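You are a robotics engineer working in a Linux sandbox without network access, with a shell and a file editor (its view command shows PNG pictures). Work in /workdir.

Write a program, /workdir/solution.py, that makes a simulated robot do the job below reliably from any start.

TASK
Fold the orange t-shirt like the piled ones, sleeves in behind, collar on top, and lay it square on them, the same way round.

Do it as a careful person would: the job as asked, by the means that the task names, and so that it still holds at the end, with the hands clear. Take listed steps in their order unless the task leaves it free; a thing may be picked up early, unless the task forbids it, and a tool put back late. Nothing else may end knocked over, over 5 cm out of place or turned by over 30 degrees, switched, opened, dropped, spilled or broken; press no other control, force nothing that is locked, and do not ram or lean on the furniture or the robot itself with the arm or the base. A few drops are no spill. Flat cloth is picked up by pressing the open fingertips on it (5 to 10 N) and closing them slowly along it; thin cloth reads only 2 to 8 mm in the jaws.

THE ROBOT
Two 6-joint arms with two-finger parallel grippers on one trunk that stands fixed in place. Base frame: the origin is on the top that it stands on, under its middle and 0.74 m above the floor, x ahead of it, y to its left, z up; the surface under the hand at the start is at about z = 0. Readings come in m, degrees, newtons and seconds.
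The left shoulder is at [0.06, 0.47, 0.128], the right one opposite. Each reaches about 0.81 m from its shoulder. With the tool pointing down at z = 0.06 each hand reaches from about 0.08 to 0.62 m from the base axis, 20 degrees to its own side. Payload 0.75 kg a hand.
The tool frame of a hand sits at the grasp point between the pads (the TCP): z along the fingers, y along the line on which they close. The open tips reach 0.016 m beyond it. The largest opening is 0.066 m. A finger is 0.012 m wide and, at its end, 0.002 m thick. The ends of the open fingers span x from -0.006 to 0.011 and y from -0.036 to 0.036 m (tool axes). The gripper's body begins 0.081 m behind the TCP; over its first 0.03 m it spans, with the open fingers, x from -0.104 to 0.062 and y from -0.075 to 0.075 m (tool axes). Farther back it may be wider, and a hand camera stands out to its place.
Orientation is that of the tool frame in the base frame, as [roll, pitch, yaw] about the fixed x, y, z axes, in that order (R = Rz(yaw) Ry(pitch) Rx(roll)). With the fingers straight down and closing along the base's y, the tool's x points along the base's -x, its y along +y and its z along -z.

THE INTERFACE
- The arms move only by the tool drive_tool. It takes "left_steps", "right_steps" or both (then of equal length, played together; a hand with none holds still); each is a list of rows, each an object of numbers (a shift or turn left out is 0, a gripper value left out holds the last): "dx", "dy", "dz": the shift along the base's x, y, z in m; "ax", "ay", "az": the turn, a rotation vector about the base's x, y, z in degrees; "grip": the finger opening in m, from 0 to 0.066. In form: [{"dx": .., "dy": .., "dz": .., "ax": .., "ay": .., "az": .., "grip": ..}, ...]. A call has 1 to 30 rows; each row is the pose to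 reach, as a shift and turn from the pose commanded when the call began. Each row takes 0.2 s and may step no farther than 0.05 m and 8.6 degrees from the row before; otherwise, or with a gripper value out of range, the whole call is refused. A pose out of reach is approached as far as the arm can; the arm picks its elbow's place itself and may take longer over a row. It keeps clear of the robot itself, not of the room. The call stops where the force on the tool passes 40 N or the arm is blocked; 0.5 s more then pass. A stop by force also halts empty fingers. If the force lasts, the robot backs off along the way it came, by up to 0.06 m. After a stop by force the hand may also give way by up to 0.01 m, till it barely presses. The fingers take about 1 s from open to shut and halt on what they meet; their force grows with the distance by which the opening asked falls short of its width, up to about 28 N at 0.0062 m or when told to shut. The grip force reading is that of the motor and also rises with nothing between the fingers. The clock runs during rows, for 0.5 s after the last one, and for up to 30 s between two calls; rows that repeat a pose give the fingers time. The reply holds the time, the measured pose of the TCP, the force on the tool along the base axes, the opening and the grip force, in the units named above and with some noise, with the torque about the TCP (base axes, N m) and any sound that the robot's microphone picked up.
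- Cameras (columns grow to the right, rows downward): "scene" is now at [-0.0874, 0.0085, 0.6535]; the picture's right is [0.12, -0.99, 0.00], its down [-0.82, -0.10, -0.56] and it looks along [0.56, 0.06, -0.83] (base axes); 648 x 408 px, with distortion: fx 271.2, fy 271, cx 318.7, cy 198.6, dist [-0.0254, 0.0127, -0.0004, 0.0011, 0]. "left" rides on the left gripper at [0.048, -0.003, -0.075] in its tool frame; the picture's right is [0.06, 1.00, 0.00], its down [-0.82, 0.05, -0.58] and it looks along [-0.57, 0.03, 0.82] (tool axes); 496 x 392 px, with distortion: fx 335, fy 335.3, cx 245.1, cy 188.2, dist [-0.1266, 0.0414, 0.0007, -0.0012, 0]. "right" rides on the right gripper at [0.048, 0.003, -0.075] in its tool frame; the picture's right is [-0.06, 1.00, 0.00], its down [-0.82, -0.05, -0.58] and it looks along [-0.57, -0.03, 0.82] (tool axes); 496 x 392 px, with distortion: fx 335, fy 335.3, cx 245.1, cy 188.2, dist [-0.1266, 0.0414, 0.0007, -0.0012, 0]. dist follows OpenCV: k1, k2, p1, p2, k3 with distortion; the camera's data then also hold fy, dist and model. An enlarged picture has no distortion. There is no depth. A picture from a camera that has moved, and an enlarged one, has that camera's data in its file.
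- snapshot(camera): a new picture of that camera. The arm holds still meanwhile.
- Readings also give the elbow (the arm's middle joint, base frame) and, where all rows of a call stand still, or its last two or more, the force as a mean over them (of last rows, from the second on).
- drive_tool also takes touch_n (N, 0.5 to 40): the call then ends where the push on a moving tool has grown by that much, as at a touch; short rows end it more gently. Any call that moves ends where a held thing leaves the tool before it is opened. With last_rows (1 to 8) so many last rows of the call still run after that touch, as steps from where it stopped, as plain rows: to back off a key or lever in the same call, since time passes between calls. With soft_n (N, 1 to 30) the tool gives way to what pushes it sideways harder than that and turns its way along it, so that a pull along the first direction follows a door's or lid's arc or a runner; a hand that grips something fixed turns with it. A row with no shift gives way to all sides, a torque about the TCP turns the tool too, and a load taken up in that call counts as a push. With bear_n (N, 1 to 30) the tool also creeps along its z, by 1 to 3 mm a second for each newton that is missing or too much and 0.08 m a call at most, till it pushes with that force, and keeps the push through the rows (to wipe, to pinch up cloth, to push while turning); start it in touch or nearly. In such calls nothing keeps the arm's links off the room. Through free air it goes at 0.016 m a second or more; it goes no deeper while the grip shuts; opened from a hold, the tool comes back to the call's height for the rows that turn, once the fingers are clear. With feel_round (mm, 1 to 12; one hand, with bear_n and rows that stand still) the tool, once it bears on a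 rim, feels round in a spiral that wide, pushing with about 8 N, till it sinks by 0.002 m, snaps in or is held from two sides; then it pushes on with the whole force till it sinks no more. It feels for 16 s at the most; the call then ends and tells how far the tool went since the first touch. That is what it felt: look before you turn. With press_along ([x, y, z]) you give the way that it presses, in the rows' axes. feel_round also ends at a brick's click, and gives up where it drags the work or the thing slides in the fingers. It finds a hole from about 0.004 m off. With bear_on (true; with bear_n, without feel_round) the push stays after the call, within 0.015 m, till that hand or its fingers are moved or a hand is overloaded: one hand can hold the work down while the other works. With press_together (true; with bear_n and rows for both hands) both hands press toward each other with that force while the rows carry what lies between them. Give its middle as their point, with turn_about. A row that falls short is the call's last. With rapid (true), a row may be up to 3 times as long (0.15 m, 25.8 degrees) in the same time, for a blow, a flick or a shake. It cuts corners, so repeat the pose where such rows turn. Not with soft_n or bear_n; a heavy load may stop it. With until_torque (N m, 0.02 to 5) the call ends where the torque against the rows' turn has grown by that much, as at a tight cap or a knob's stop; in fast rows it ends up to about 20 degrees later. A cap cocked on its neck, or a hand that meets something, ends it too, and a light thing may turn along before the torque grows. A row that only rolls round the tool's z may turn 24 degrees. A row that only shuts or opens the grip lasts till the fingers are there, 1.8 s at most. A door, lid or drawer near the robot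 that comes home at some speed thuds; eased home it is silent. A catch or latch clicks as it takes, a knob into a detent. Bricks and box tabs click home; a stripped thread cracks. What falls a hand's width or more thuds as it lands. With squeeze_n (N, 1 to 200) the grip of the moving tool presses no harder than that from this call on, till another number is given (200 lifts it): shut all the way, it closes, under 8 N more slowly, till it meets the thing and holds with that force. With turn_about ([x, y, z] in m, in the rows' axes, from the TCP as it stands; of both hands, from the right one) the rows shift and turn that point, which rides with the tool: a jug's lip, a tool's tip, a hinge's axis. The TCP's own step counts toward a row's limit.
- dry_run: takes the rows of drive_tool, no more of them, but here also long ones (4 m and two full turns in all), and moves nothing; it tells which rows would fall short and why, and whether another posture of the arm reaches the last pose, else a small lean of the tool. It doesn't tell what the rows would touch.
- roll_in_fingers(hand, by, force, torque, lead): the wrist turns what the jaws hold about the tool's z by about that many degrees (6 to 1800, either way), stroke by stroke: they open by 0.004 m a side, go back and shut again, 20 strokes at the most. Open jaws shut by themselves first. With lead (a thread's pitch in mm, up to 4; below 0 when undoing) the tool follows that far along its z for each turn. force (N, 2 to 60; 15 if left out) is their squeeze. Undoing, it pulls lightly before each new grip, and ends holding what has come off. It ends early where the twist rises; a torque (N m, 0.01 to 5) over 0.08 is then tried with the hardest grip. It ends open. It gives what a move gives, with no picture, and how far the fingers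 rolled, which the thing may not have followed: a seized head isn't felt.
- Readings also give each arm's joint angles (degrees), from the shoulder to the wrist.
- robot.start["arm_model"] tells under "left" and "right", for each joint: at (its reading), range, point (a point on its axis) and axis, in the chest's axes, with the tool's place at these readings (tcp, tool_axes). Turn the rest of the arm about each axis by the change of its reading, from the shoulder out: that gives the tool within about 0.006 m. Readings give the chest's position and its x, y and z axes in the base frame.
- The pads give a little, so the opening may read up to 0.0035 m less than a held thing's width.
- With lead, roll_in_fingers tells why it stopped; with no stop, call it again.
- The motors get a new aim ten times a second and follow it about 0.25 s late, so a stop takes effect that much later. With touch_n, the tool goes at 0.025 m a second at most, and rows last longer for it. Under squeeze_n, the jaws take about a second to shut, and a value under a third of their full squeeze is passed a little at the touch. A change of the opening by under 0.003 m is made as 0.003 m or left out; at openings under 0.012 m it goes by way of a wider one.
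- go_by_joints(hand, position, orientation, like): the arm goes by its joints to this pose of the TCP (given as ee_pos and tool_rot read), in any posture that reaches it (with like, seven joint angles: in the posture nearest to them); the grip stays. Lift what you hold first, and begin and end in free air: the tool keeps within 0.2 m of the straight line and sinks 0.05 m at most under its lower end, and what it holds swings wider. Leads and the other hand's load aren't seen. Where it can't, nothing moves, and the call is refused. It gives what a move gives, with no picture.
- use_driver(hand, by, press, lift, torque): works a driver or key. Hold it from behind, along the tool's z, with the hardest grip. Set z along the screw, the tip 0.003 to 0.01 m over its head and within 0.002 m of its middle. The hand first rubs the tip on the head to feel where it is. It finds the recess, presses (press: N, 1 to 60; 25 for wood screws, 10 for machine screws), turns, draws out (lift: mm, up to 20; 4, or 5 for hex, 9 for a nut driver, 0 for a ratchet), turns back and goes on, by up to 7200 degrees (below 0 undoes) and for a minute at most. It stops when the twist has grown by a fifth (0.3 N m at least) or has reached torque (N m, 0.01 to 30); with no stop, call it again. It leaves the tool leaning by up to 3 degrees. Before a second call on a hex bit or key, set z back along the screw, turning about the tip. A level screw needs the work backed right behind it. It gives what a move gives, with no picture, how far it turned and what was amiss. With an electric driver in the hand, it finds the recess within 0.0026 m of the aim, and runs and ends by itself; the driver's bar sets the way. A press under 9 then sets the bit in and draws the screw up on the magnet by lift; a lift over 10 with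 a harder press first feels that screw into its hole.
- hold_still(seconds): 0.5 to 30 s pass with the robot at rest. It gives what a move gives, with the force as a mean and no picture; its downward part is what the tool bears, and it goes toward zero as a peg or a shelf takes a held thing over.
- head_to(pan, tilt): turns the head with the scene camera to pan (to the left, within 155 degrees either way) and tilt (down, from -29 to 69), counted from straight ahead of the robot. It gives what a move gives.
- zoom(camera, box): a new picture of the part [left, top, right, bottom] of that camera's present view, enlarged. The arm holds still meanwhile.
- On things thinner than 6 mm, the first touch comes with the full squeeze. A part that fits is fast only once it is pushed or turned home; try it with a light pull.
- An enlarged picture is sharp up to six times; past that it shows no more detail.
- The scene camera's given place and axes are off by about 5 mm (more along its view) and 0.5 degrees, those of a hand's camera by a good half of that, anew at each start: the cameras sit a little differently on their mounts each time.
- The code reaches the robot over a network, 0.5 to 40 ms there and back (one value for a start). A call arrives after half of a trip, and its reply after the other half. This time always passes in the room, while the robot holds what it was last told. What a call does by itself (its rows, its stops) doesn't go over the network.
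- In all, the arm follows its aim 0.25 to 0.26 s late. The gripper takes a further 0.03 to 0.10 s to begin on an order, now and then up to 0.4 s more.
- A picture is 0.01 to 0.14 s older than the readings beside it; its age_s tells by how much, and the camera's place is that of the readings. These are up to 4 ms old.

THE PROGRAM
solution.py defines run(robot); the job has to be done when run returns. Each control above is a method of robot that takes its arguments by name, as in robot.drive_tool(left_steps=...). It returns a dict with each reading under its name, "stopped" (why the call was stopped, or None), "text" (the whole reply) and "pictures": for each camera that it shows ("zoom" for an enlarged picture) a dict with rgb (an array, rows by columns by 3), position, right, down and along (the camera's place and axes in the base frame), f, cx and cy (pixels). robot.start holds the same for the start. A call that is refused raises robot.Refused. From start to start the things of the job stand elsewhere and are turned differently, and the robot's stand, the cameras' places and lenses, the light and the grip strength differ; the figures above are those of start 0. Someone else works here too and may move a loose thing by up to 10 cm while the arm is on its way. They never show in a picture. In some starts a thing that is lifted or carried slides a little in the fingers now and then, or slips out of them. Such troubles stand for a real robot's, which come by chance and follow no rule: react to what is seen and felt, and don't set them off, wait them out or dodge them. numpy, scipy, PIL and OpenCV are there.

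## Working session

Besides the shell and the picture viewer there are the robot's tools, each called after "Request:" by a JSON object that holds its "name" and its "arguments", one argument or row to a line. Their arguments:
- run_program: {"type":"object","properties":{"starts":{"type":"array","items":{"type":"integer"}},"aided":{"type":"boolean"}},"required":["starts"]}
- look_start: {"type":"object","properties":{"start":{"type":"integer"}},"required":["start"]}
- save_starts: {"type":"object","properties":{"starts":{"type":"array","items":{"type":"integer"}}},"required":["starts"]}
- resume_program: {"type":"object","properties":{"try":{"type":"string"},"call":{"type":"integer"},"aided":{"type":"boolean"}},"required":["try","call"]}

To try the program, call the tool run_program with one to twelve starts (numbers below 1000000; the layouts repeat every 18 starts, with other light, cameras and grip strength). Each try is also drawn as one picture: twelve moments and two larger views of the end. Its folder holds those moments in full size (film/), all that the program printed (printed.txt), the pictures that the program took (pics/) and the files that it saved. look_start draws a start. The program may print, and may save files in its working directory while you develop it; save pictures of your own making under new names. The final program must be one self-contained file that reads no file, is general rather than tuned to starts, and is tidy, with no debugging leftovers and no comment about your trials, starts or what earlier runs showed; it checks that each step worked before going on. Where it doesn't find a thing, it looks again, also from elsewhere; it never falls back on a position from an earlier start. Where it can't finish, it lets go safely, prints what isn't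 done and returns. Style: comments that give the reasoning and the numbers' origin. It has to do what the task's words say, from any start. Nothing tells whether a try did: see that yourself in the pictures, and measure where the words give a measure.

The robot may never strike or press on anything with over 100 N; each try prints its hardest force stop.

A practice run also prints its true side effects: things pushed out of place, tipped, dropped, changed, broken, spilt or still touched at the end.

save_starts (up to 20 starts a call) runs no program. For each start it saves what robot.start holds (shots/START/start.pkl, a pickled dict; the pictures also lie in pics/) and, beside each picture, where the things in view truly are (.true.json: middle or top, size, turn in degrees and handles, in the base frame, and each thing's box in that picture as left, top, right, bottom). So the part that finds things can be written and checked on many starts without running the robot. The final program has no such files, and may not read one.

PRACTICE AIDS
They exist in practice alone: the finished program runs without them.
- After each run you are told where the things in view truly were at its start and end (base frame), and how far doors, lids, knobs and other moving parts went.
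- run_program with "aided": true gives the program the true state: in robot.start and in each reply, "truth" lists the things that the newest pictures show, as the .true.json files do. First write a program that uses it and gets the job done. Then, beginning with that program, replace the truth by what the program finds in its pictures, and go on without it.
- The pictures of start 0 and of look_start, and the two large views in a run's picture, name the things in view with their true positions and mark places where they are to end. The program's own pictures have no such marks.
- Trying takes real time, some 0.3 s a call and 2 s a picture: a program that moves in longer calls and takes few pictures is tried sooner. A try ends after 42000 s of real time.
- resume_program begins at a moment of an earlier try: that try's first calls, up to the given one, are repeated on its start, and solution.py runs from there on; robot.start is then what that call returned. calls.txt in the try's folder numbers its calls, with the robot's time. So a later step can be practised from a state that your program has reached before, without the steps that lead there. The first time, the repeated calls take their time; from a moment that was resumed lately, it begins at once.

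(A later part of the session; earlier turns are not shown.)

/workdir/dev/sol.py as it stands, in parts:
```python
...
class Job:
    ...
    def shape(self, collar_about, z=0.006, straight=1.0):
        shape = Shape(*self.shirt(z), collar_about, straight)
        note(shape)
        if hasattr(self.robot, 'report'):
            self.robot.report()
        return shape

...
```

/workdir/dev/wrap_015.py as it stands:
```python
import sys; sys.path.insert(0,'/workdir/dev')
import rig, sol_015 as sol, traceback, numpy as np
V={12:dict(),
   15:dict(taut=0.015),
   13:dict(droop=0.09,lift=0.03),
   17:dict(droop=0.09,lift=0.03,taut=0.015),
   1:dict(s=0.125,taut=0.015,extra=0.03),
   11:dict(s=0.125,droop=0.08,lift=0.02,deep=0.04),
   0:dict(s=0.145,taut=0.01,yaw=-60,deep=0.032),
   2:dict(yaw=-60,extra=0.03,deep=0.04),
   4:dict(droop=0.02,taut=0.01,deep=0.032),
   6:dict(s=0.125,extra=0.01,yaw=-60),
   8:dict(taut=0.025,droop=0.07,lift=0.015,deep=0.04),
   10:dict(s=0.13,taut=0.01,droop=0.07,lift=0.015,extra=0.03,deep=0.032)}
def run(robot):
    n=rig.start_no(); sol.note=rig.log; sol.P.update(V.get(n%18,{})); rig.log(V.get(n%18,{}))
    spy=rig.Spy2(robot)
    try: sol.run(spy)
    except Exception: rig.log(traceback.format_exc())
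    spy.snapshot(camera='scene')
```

View /workdir/view/g.png

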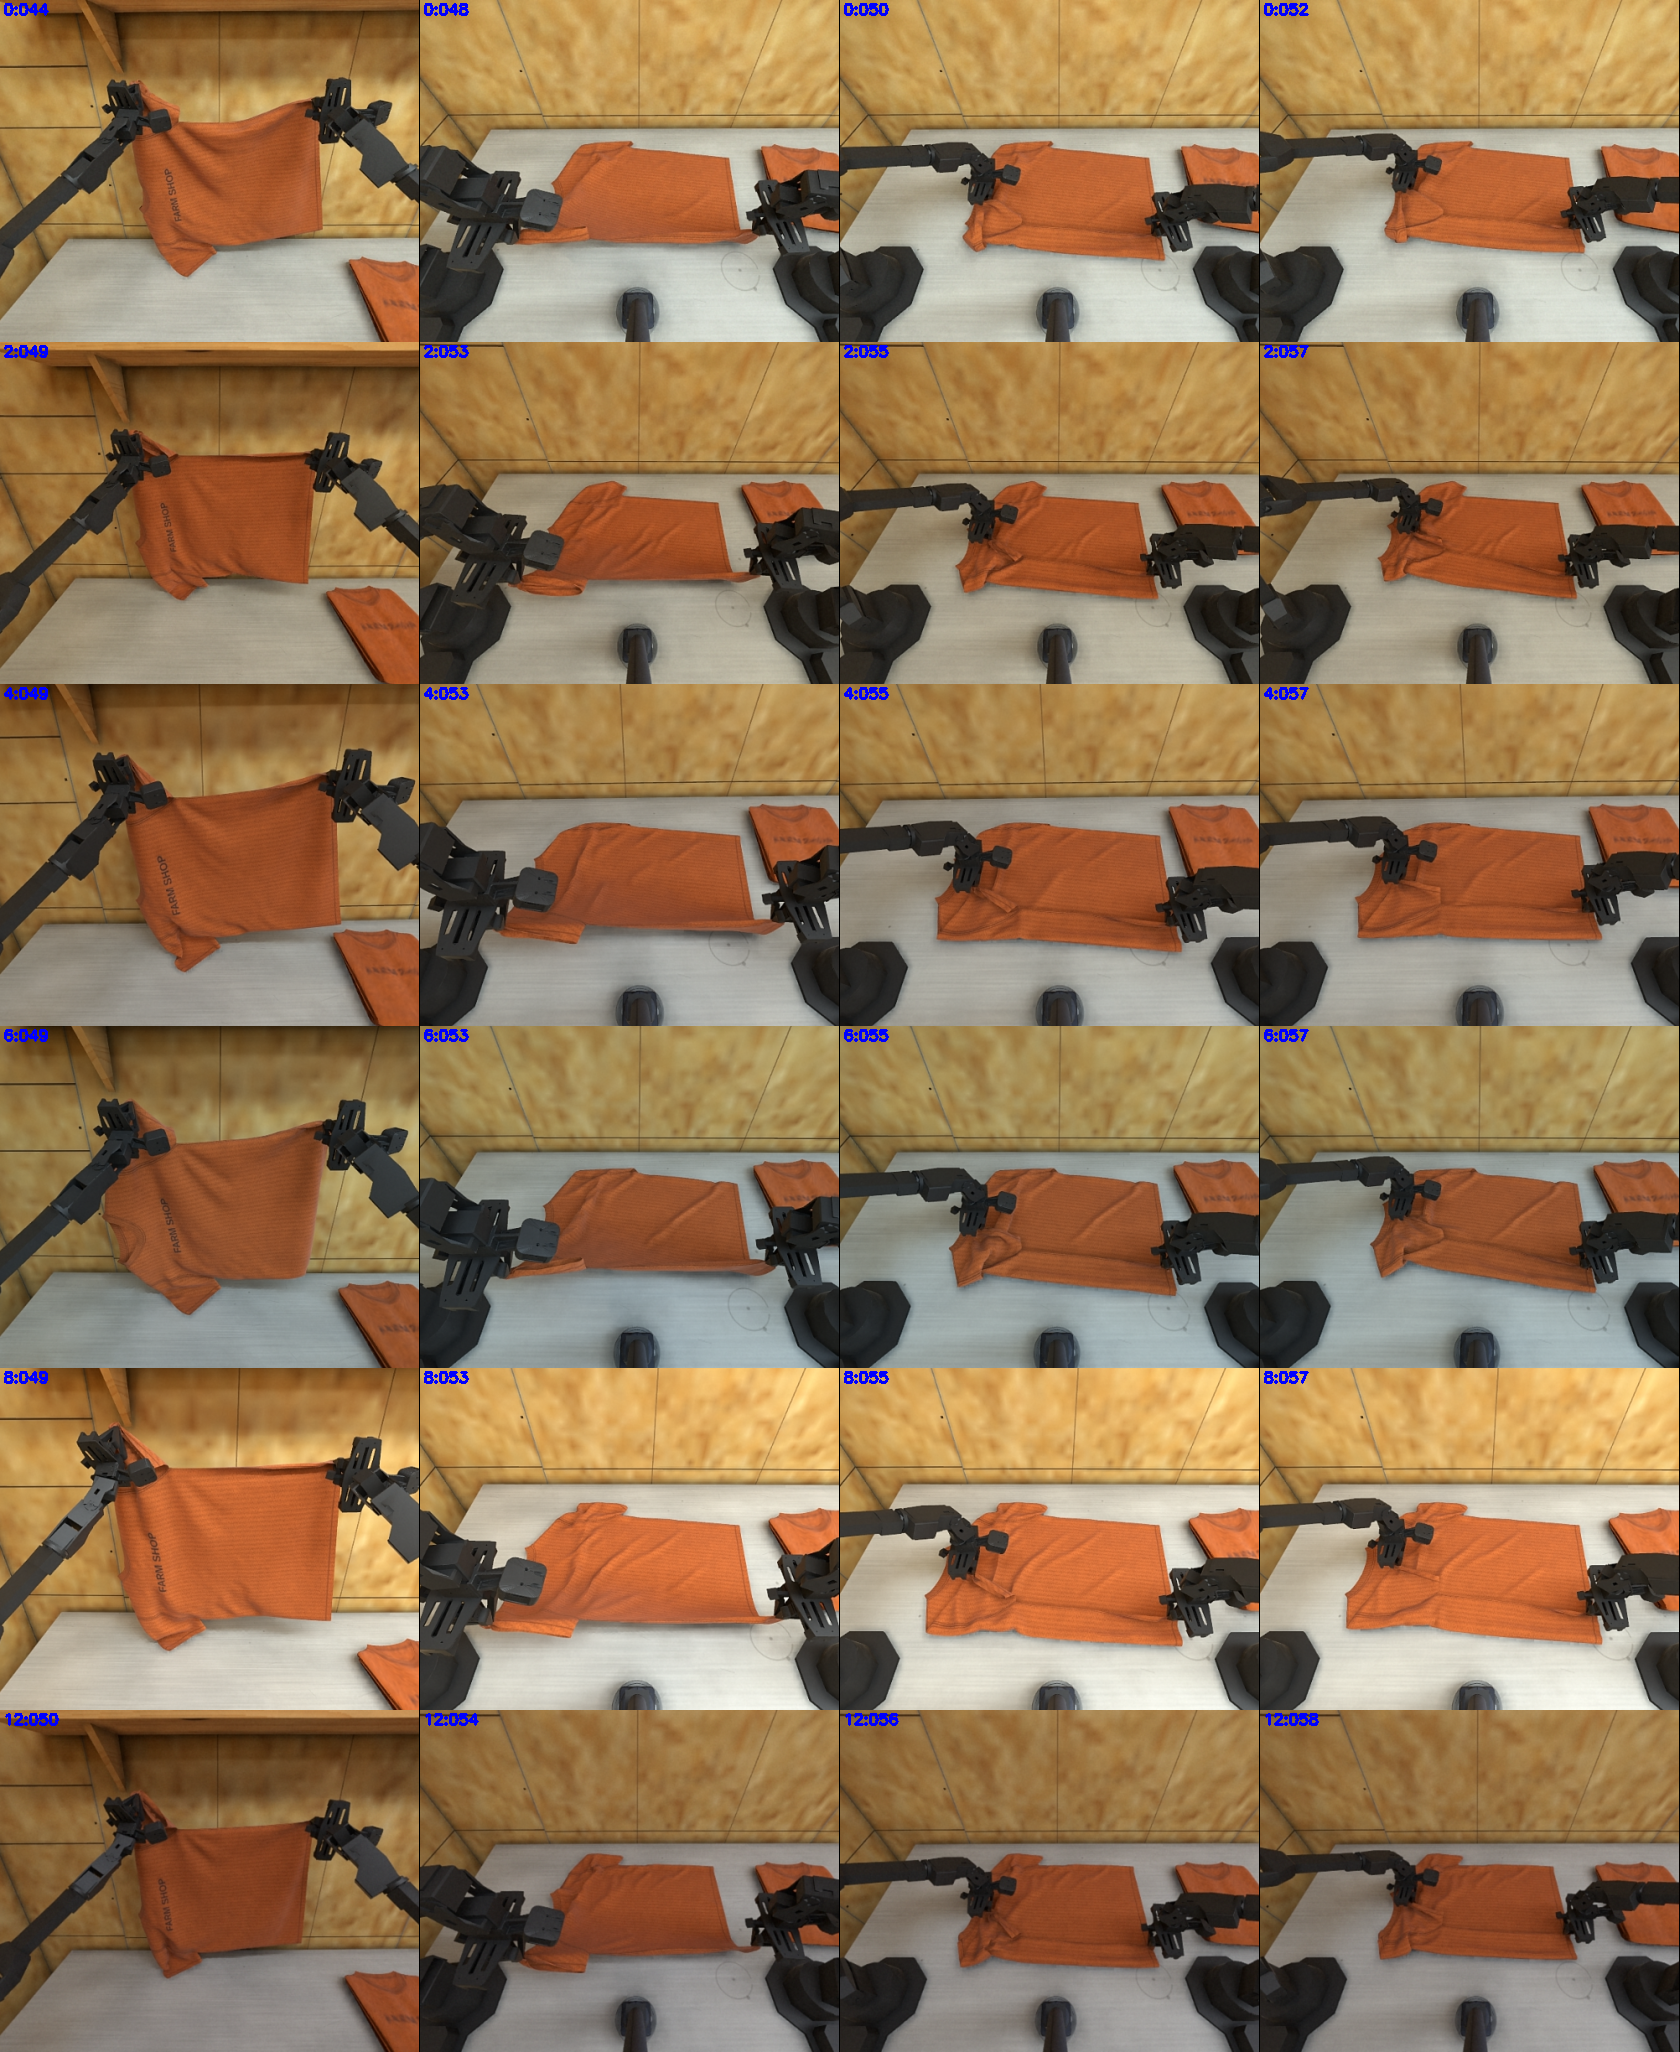

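```bash
cd /workdir && python dev/st.py 016 all 6 0.0018 0.1 0.65 -0.38 0.4 first_side && cp view/t.png view/t1.png && python dev/st.py 015 all 6 0.0018 0.1 0.65 -0.38 0.4 first_side && python - <<'EOF'
import cv2,numpy as np
a,b=cv2.imread('/workdir/view/t1.png'),cv2.imread('/workdir/view/t.png')
cv2.imwrite('/workdir/view/t.png',np.vstack([a,b]))
EOF
diff <(sed -n '/def first_side/,/def smooth/p' dev/sol_016.py) <(sed -n '/def first_side/,/def smooth/p' dev/sol_017.py); grep -n "^P = " -A3 dev/sol_016.py dev/sol_015.py; sed -n '/def first_side/,/def smooth/p' dev/sol_015.py | head -42
```

```text
3c3
<         arms, s = self.arms, P['s']
---
>         arms, s = self.arms, 0.166
8c8
<         self.grasp({'left': Grip(sleeve.world((s, 0)), -sleeve.y, pointing(sleeve.angle), sleeve.x, 0.19 - s, P['bite'], inset=0.02)})
---
>         self.grasp({'left': Grip(sleeve.world((0.19 - P['cuff'], 0)), -sleeve.y, pointing(sleeve.angle), sleeve.x, P['cuff'], P['bite'], 1.0, 0.02, True)})
dev/sol_016.py:24:P = dict(s=0.166, bite=0.02, far_u=0.28, far_turn=0.5, apex=0.44, top_pull=1.05, hem_deep=0.026, short=0.056, deep=0.04, sweep=0.04, press=7,
dev/sol_016.py-25-         hem_sweep=0.03, fold_tilt=12, hands_at=0.128, beyond=0.02, end_tilt=18, thin_tilt=2.5, droop=0.08, first=0.386,
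dev/sol_016.py-26-         lift=0.015, taut=0.0, extra=0.035, strip=0.276, stretch=0.0, margin=0.032)
dev/sol_016.py-27-
--
dev/sol_015.py:24:P = dict(s=0.135, far_u=0.28, far_turn=0.5, apex=0.44, top_pull=1.05, hem_deep=0.026, short=0.056, deep=0.036, sweep=0.035, press=7,
dev/sol_015.py-25-         hem_sweep=0.03, fold_tilt=12, over=0.014, beyond=0.025, end_tilt=18, thin_tilt=2.5, droop=0.05, first=0.38, foot_loop=1,
dev/sol_015.py-26-         lift=0.0, taut=0.0, extra=0.02, yaw=-90, strip=0.264)
dev/sol_015.py-27-
    def first_side(self):
        """Hang the shirt by its right sleeve and hem corner, lay it out on its front and fold the held side in over its back."""
        arms, s = self.arms, P['s']
        loose = self.loose_shirt()
        # The sleeve's upper edge leaves the shoulder at -59 degrees and is 0.19 long. From 0.11 on, no other panel lies beneath it.
        sleeve = Frame(loose.origin, loose.angle - 59)
        self.grasp({'left': Grip(sleeve.world((s, 0)), -sleeve.y, pointing(sleeve.angle), sleeve.x, 0.19 - s)})
        # Lifting the sleeve bares the hem's corner.
        lying = arms.shifted(['left'], 0.01 * UP)
        self.carry([arms.shifted(['left'], [0, 0.02, 0.06]), {'left': arms.pose('left', at(loose.world((0, 0.115)), 0.19), pointing(-70))}])
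        self.picture()
        try:
            self.grasp({'right': Grip(loose.world((0.045, -0.094)), unit(loose.angle - 96), pointing(loose.angle - 6), unit(loose.angle - 6))}, False)
        except Again:
            self.park(['right'])
            arms.follow([lying])
            raise
        # The fold is to run along x = 0.165, clear of the arms' plates. The sleeve's flap is the longer one.
        fold, longer = 0.165, {'left': 0.857 * s - 0.022, 'right': 0.0}
        y = {'left': 0.311 - 0.55 * s, 'right': -0.285}
        more = dict.fromkeys(HANDS, 0.0)

        def tips(x, z, lean, slack=0.0, droop=0.0):
            """Hands with the hem's corner at x from the fold and height z; the longer flap goes on from there, leaning toward the robot."""
            onward = np.array([-np.sin(np.radians(lean)), 0, np.cos(np.radians(lean))])
            return {h: arms.pose(h, np.array([fold + x + more[h], y[h] * (1 - slack), z]) + (longer[h] - droop * (h == 'left')) * onward,
                                 pointing(-90 if h == 'right' or lean > -10 else P['yaw']), (1, 5)) for h in HANDS}
        droop, lift, taut = P['droop'], P['lift'], -P['taut'] / 0.52
        self.carry([arms.shifted(HANDS, 0.05 * UP), tips(0.17, 0.27, 0, 0.17, 0.04), tips(0.22, 0.40, 0, 0, droop), tips(0.32, 0.54 + lift, 0, taut, droop),
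                    tips(0.413, 0.581 + lift, 0, taut, droop)])
        self.robot.head_to(pan=0, tilt=25)
        self.picture()
        self.robot.head_to(pan=0, tilt=50)
        # Down and back at 45 degrees lays the hanging cloth out; then the flap goes up and over.
        self.carry([tips(0.378, 0.49 + lift / 2, 5, taut, droop), tips(0.056, 0.203, 25, taut), tips(-0.018, 0.14, 30, taut)])
        self.picture()
        self.carry([tips(0.005, 0.09, -5), tips(0.052, 0.054, -52), tips(0.066, 0.024, -88)])
        # The body is 0.497 wide and is to end 0.264 wide, so one fold leaves 0.38. A fold moves by half of what the hand does.
        width = self.widths(Frame((fold, 0), 0), 0.0, P['first'], np.arange(0.0, -0.29, -0.02))
        more['right'] = 0.02 if width is None else float(np.clip(2 * (np.polyval(width, y['right']) - P['first']), 0, 0.05))
        more['left'] = P['extra']
        note('  more', more, width)
```

View /workdir/view/t.png

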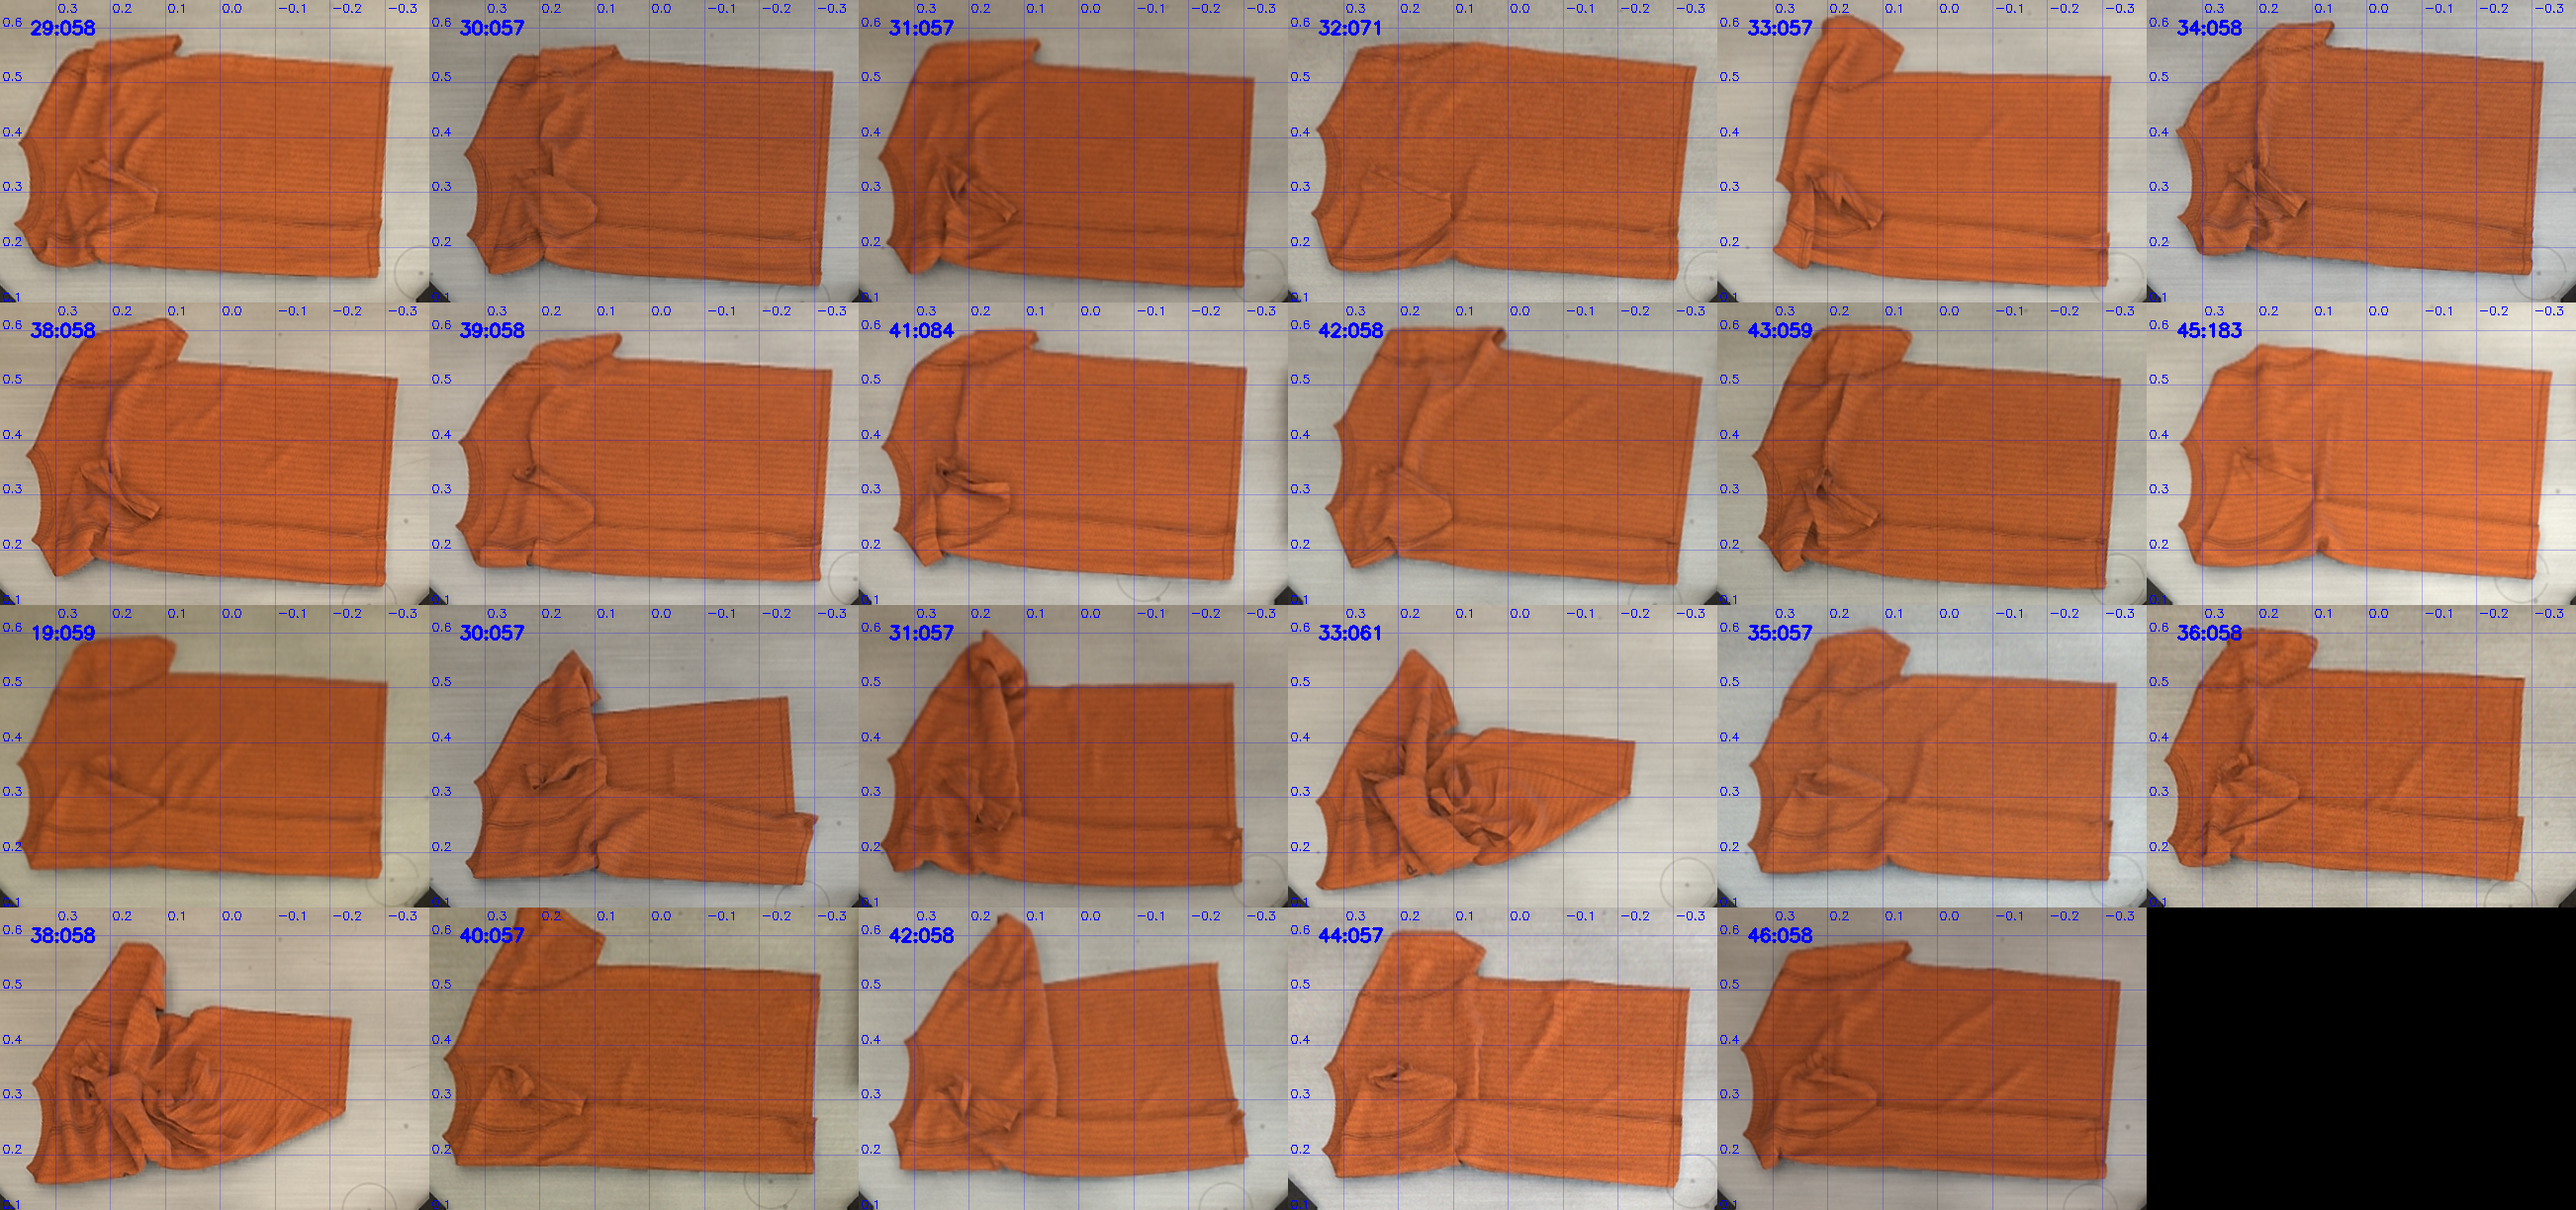

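```bash
cd /workdir && python dev/st.py 017 all 6 0.0018 0.1 0.55 -0.38 0.4 second_side && cp view/t.png view/t1.png && python dev/st.py 017 all 6 0.0018 0.1 0.55 -0.1 0.68 line_up && cp view/t.png view/t2.png && python - <<'EOF'
import cv2,numpy as np
a,b=cv2.imread('/workdir/view/t1.png'),cv2.imread('/workdir/view/t2.png'); w=min(a.shape[1],b.shape[1])
cv2.imwrite('/workdir/view/t1.png',np.vstack([a[:,:w],b[:,:w]]))
EOF
python dev/st.py 017 all 6 0.0012 0.08 0.54 0.02 0.5 aside; python dev/ph.py 017 all 480 'place.carry' scene 200,0,600,408 1 4
```

```text
(no output)
```

View /workdir/view/t1.png

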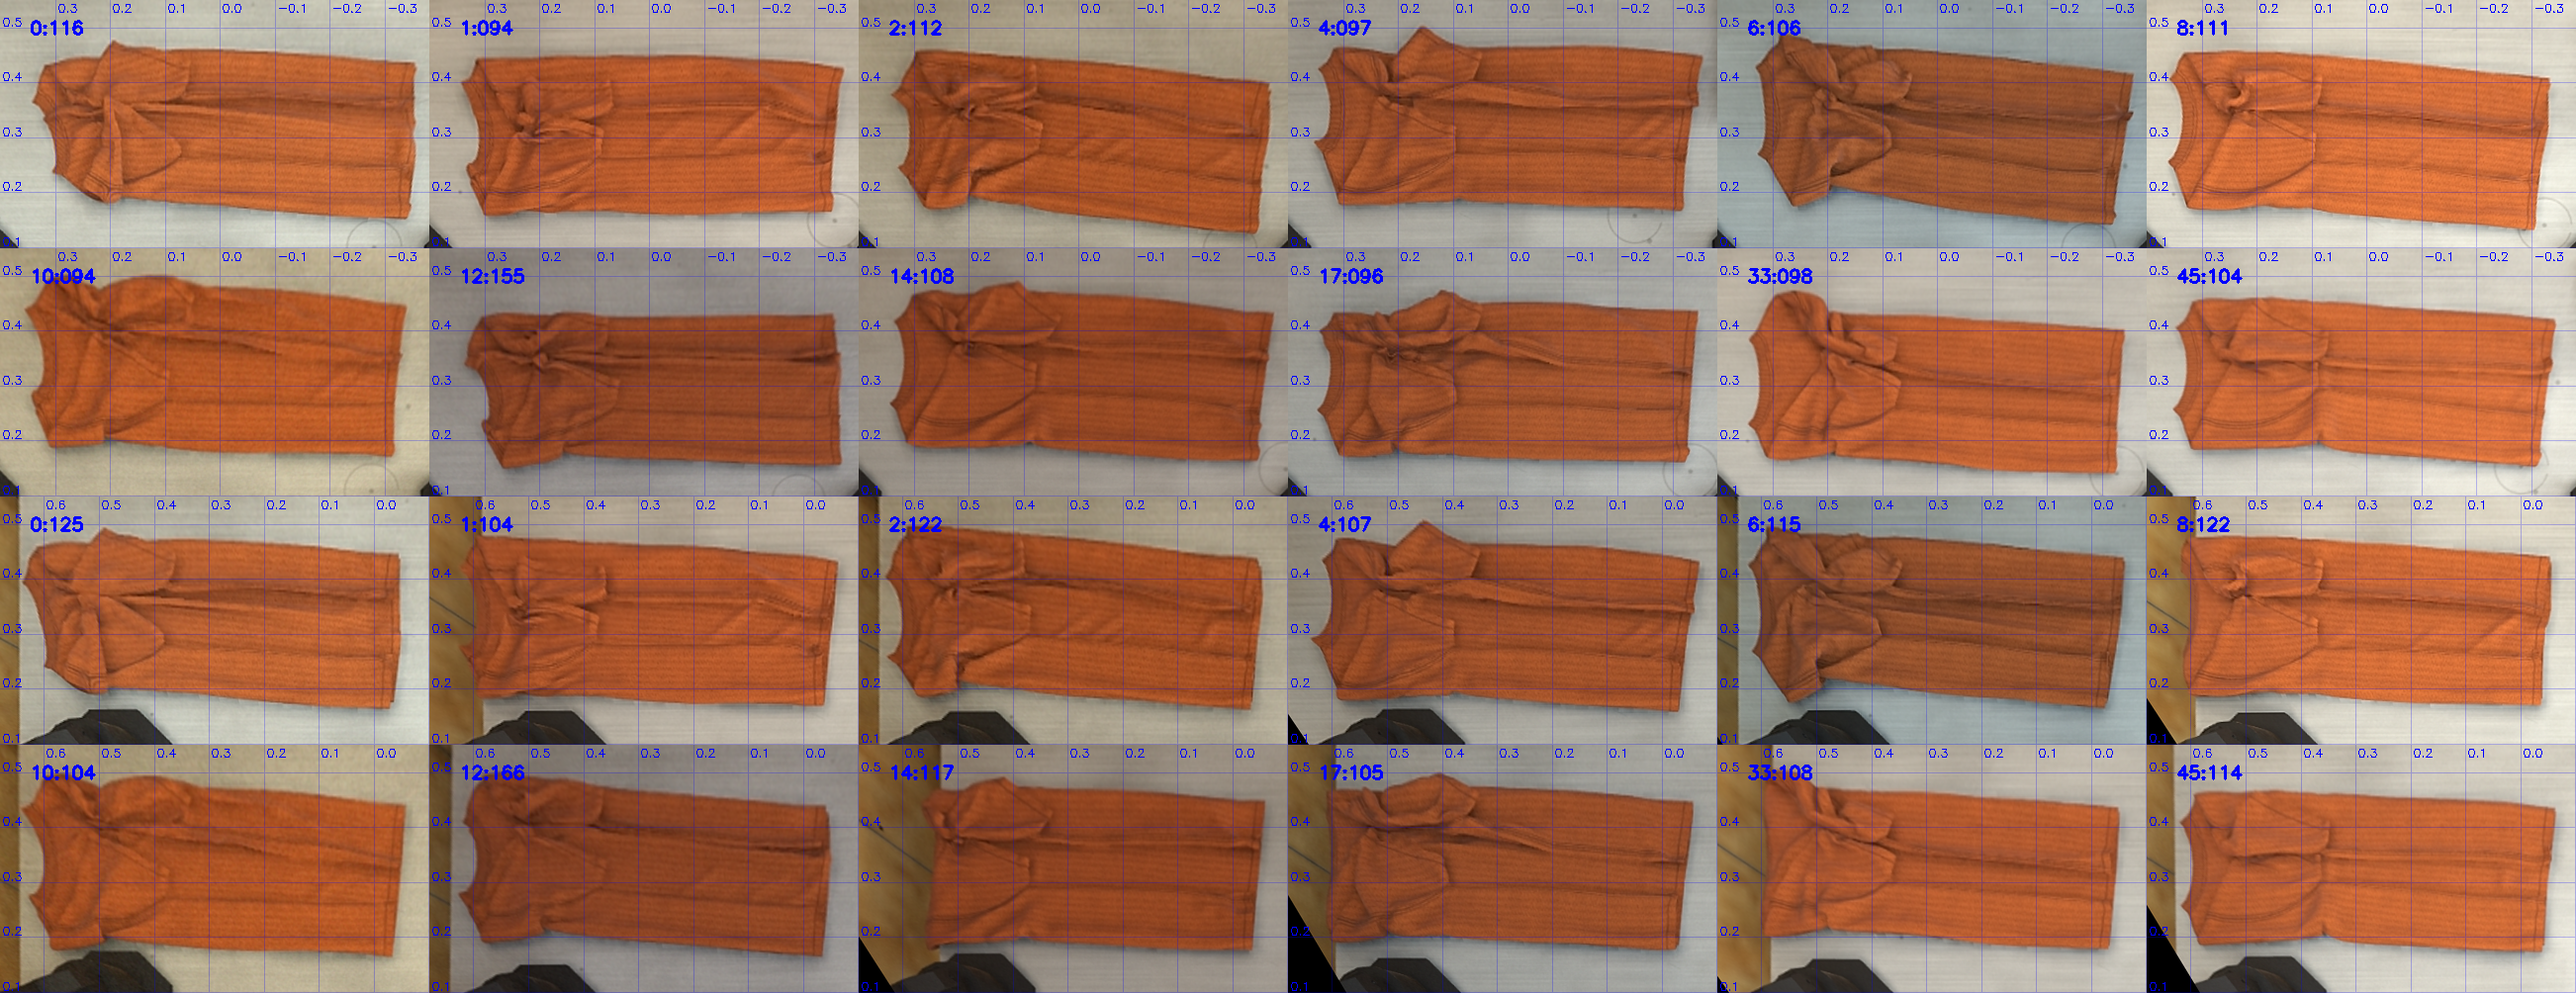

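View /workdir/view/t.png

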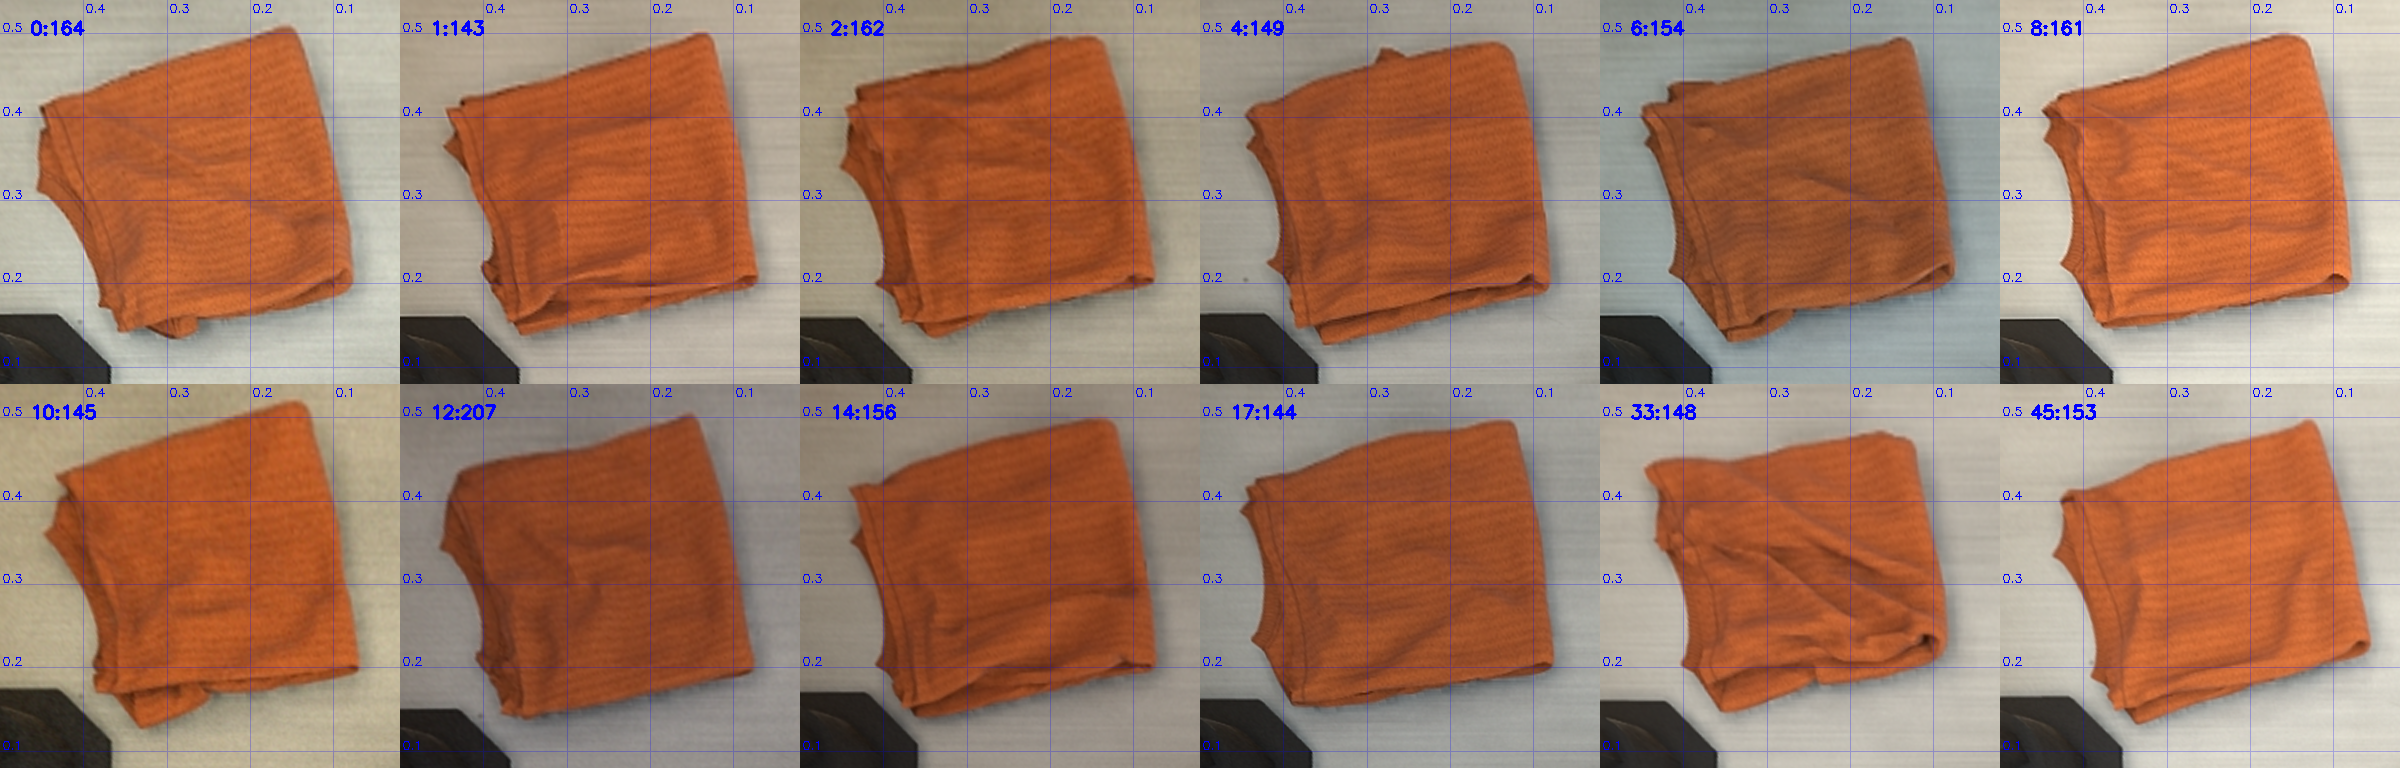

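View /workdir/view/g.png

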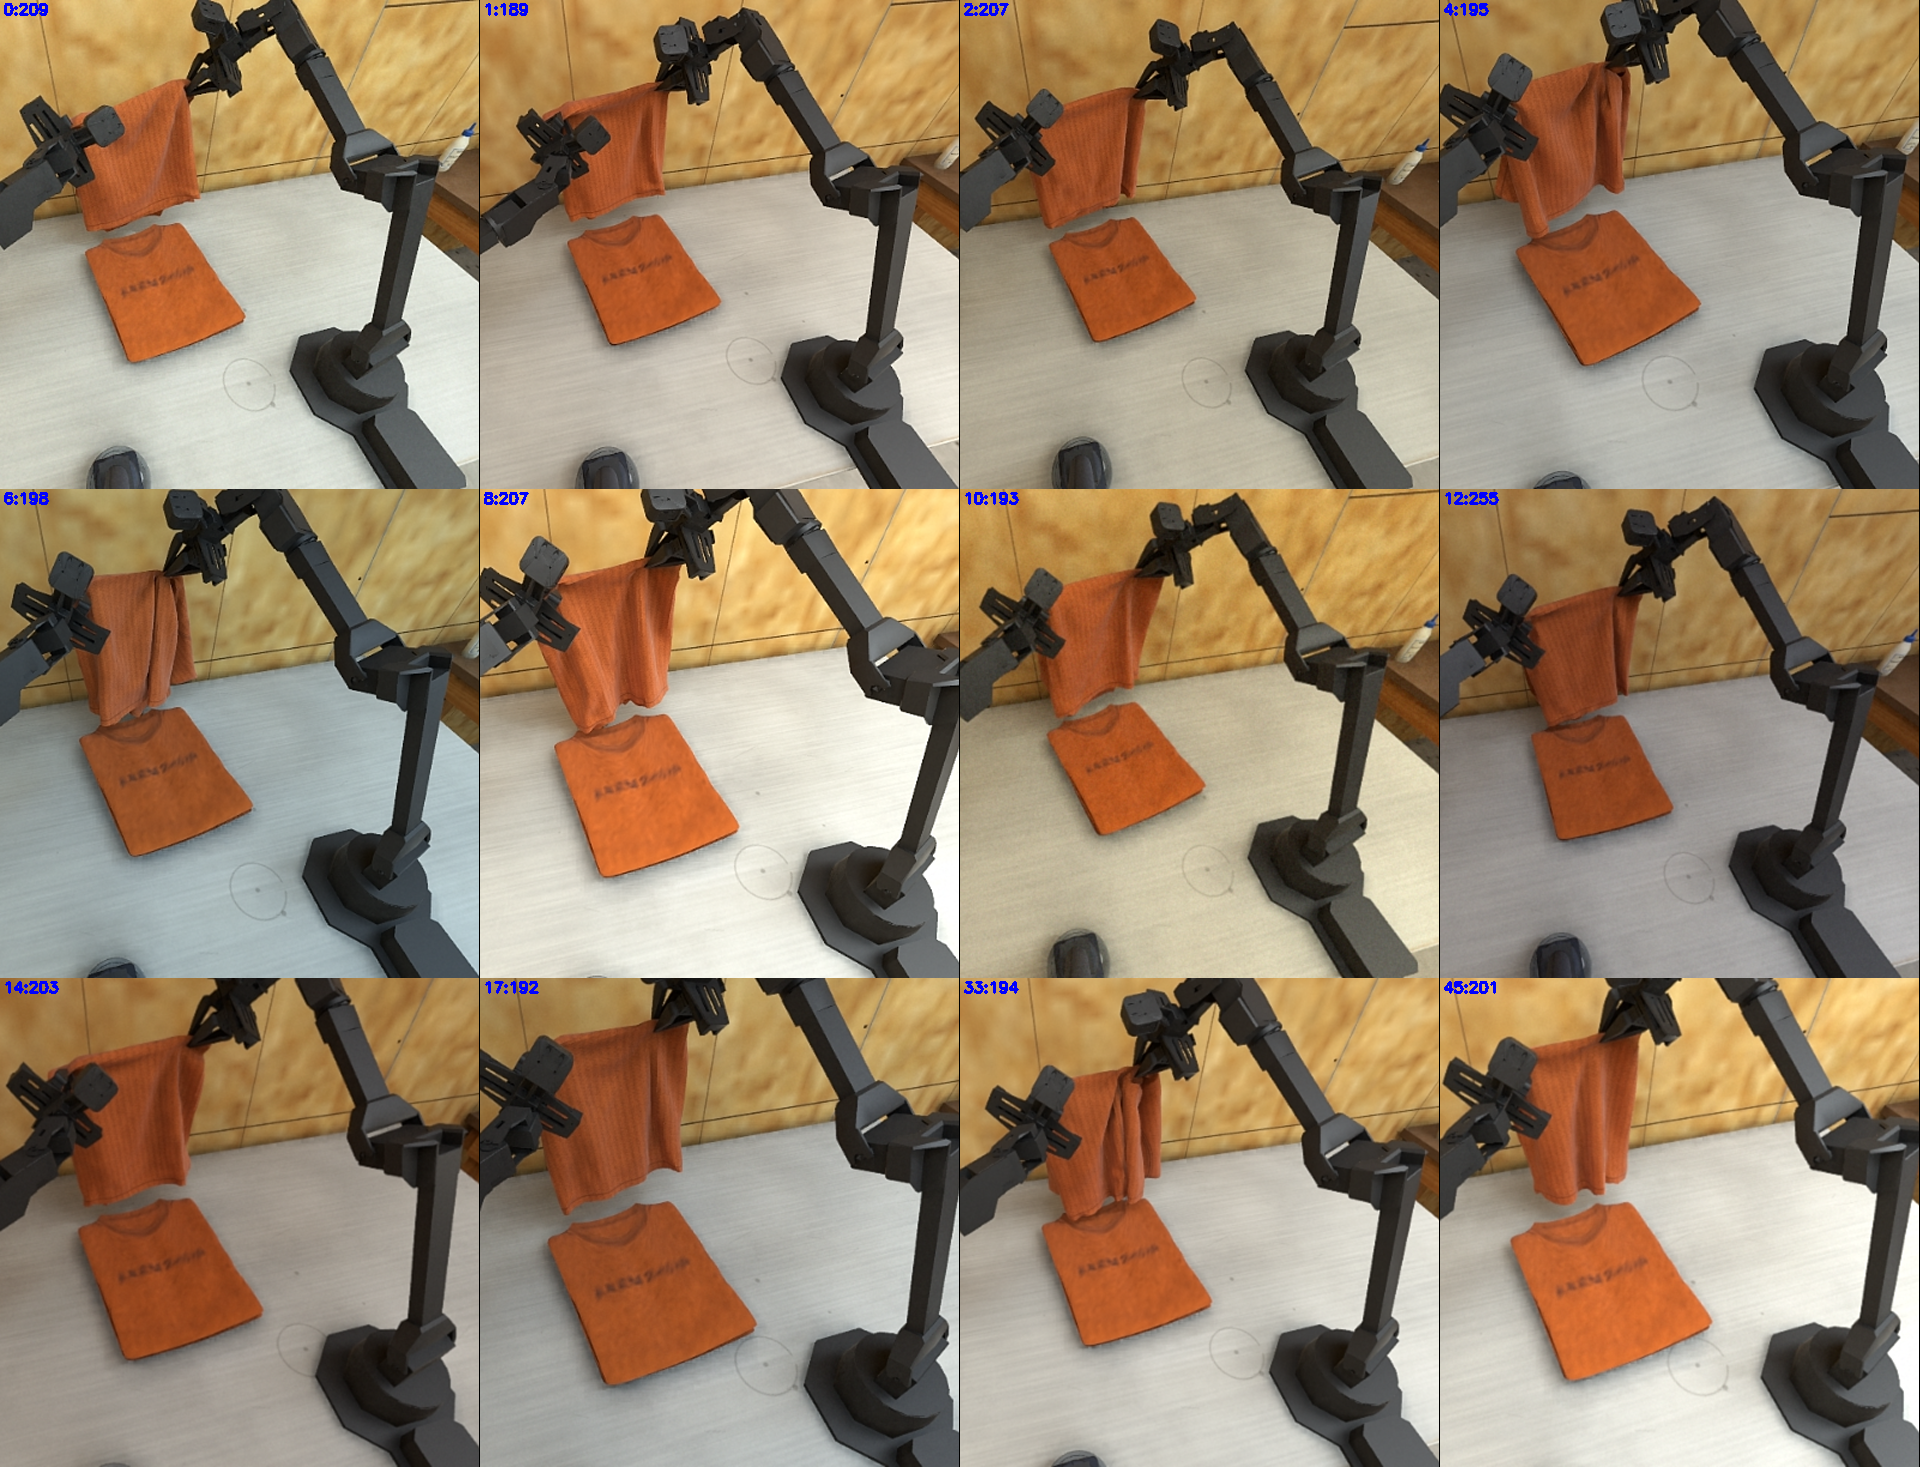

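```bash
cd /workdir && cat dev/wrap_014.py | sed -n 1,18p; cat dev/wrap_015.py | sed -n 3,15p; grep -n "^P = " -A2 dev/sol_014.py; python dev/st.py 014 all 6 0.0018 0.1 0.68 -0.38 0.4 first_side; cp view/t.png view/t1.png; python dev/st.py 014 all 6 0.0018 0.1 0.52 -0.38 0.4 second_side;  python - <<'EOF'
import cv2,numpy as np
a,b=cv2.imread('/workdir/view/t1.png'),cv2.imread('/workdir/view/t.png')
cv2.imwrite('/workdir/view/t.png',np.vstack([a,b]))
EOF
```

```text
import sys; sys.path.insert(0,'/workdir/dev')
import rig, sol_014 as sol, traceback, numpy as np
V={0:dict(),
   1:dict(far_u=0.275,far_turn=0.5,droop=0.05),
   2:dict(far_turn=0.5,s=0.045),
   3:dict(far_u=0.35,droop=0.05,deep=0.04),
   4:dict(far_u=0.275,far_turn=0.5,s=0.045,droop=0.05),
   5:dict(far_turn=0.5,deep=0.04),
   7:dict(far_u=0.35,s=0.045),
   11:dict(droop=0.05,deep=0.032),
   12:dict(far_u=0.275,far_turn=0.5,deep=0.04),
   13:dict(far_turn=0.5,droop=0.05),
   15:dict(far_u=0.35,deep=0.032),
   17:dict(s=0.045,droop=0.05,deep=0.04)}
def run(robot):
    n=rig.start_no(); sol.note=rig.log; sol.P.update(V.get(n%18,{})); rig.log(V.get(n%18,{}))
    spy=rig.Spy2(robot)
    try: sol.run(spy)
V={12:dict(),
   15:dict(taut=0.015),
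   13:dict(droop=0.09,lift=0.03),
   17:dict(droop=0.09,lift=0.03,taut=0.015),
   1:dict(s=0.125,taut=0.015,extra=0.03),
   11:dict(s=0.125,droop=0.08,lift=0.02,deep=0.04),
   0:dict(s=0.145,taut=0.01,yaw=-60,deep=0.032),
   2:dict(yaw=-60,extra=0.03,deep=0.04),
   4:dict(droop=0.02,taut=0.01,deep=0.032),
   6:dict(s=0.125,extra=0.01,yaw=-60),
   8:dict(taut=0.025,droop=0.07,lift=0.015,deep=0.04),
   10:dict(s=0.13,taut=0.01,droop=0.07,lift=0.015,extra=0.03,deep=0.032)}
def run(robot):
24:P = dict(s=0.06, stop=0.14, far_u=0.31, far_turn=1.0, apex=0.44, top_pull=1.05, hem_deep=0.026, short=0.064, deep=0.036, sweep=0.035, press=7,
25-         hem_sweep=0.03, fold_tilt=12, over=0.005, beyond=0.025, end_tilt=18, thin_tilt=2.5, droop=0.0, first=0.388, foot_loop=1)
26-
```

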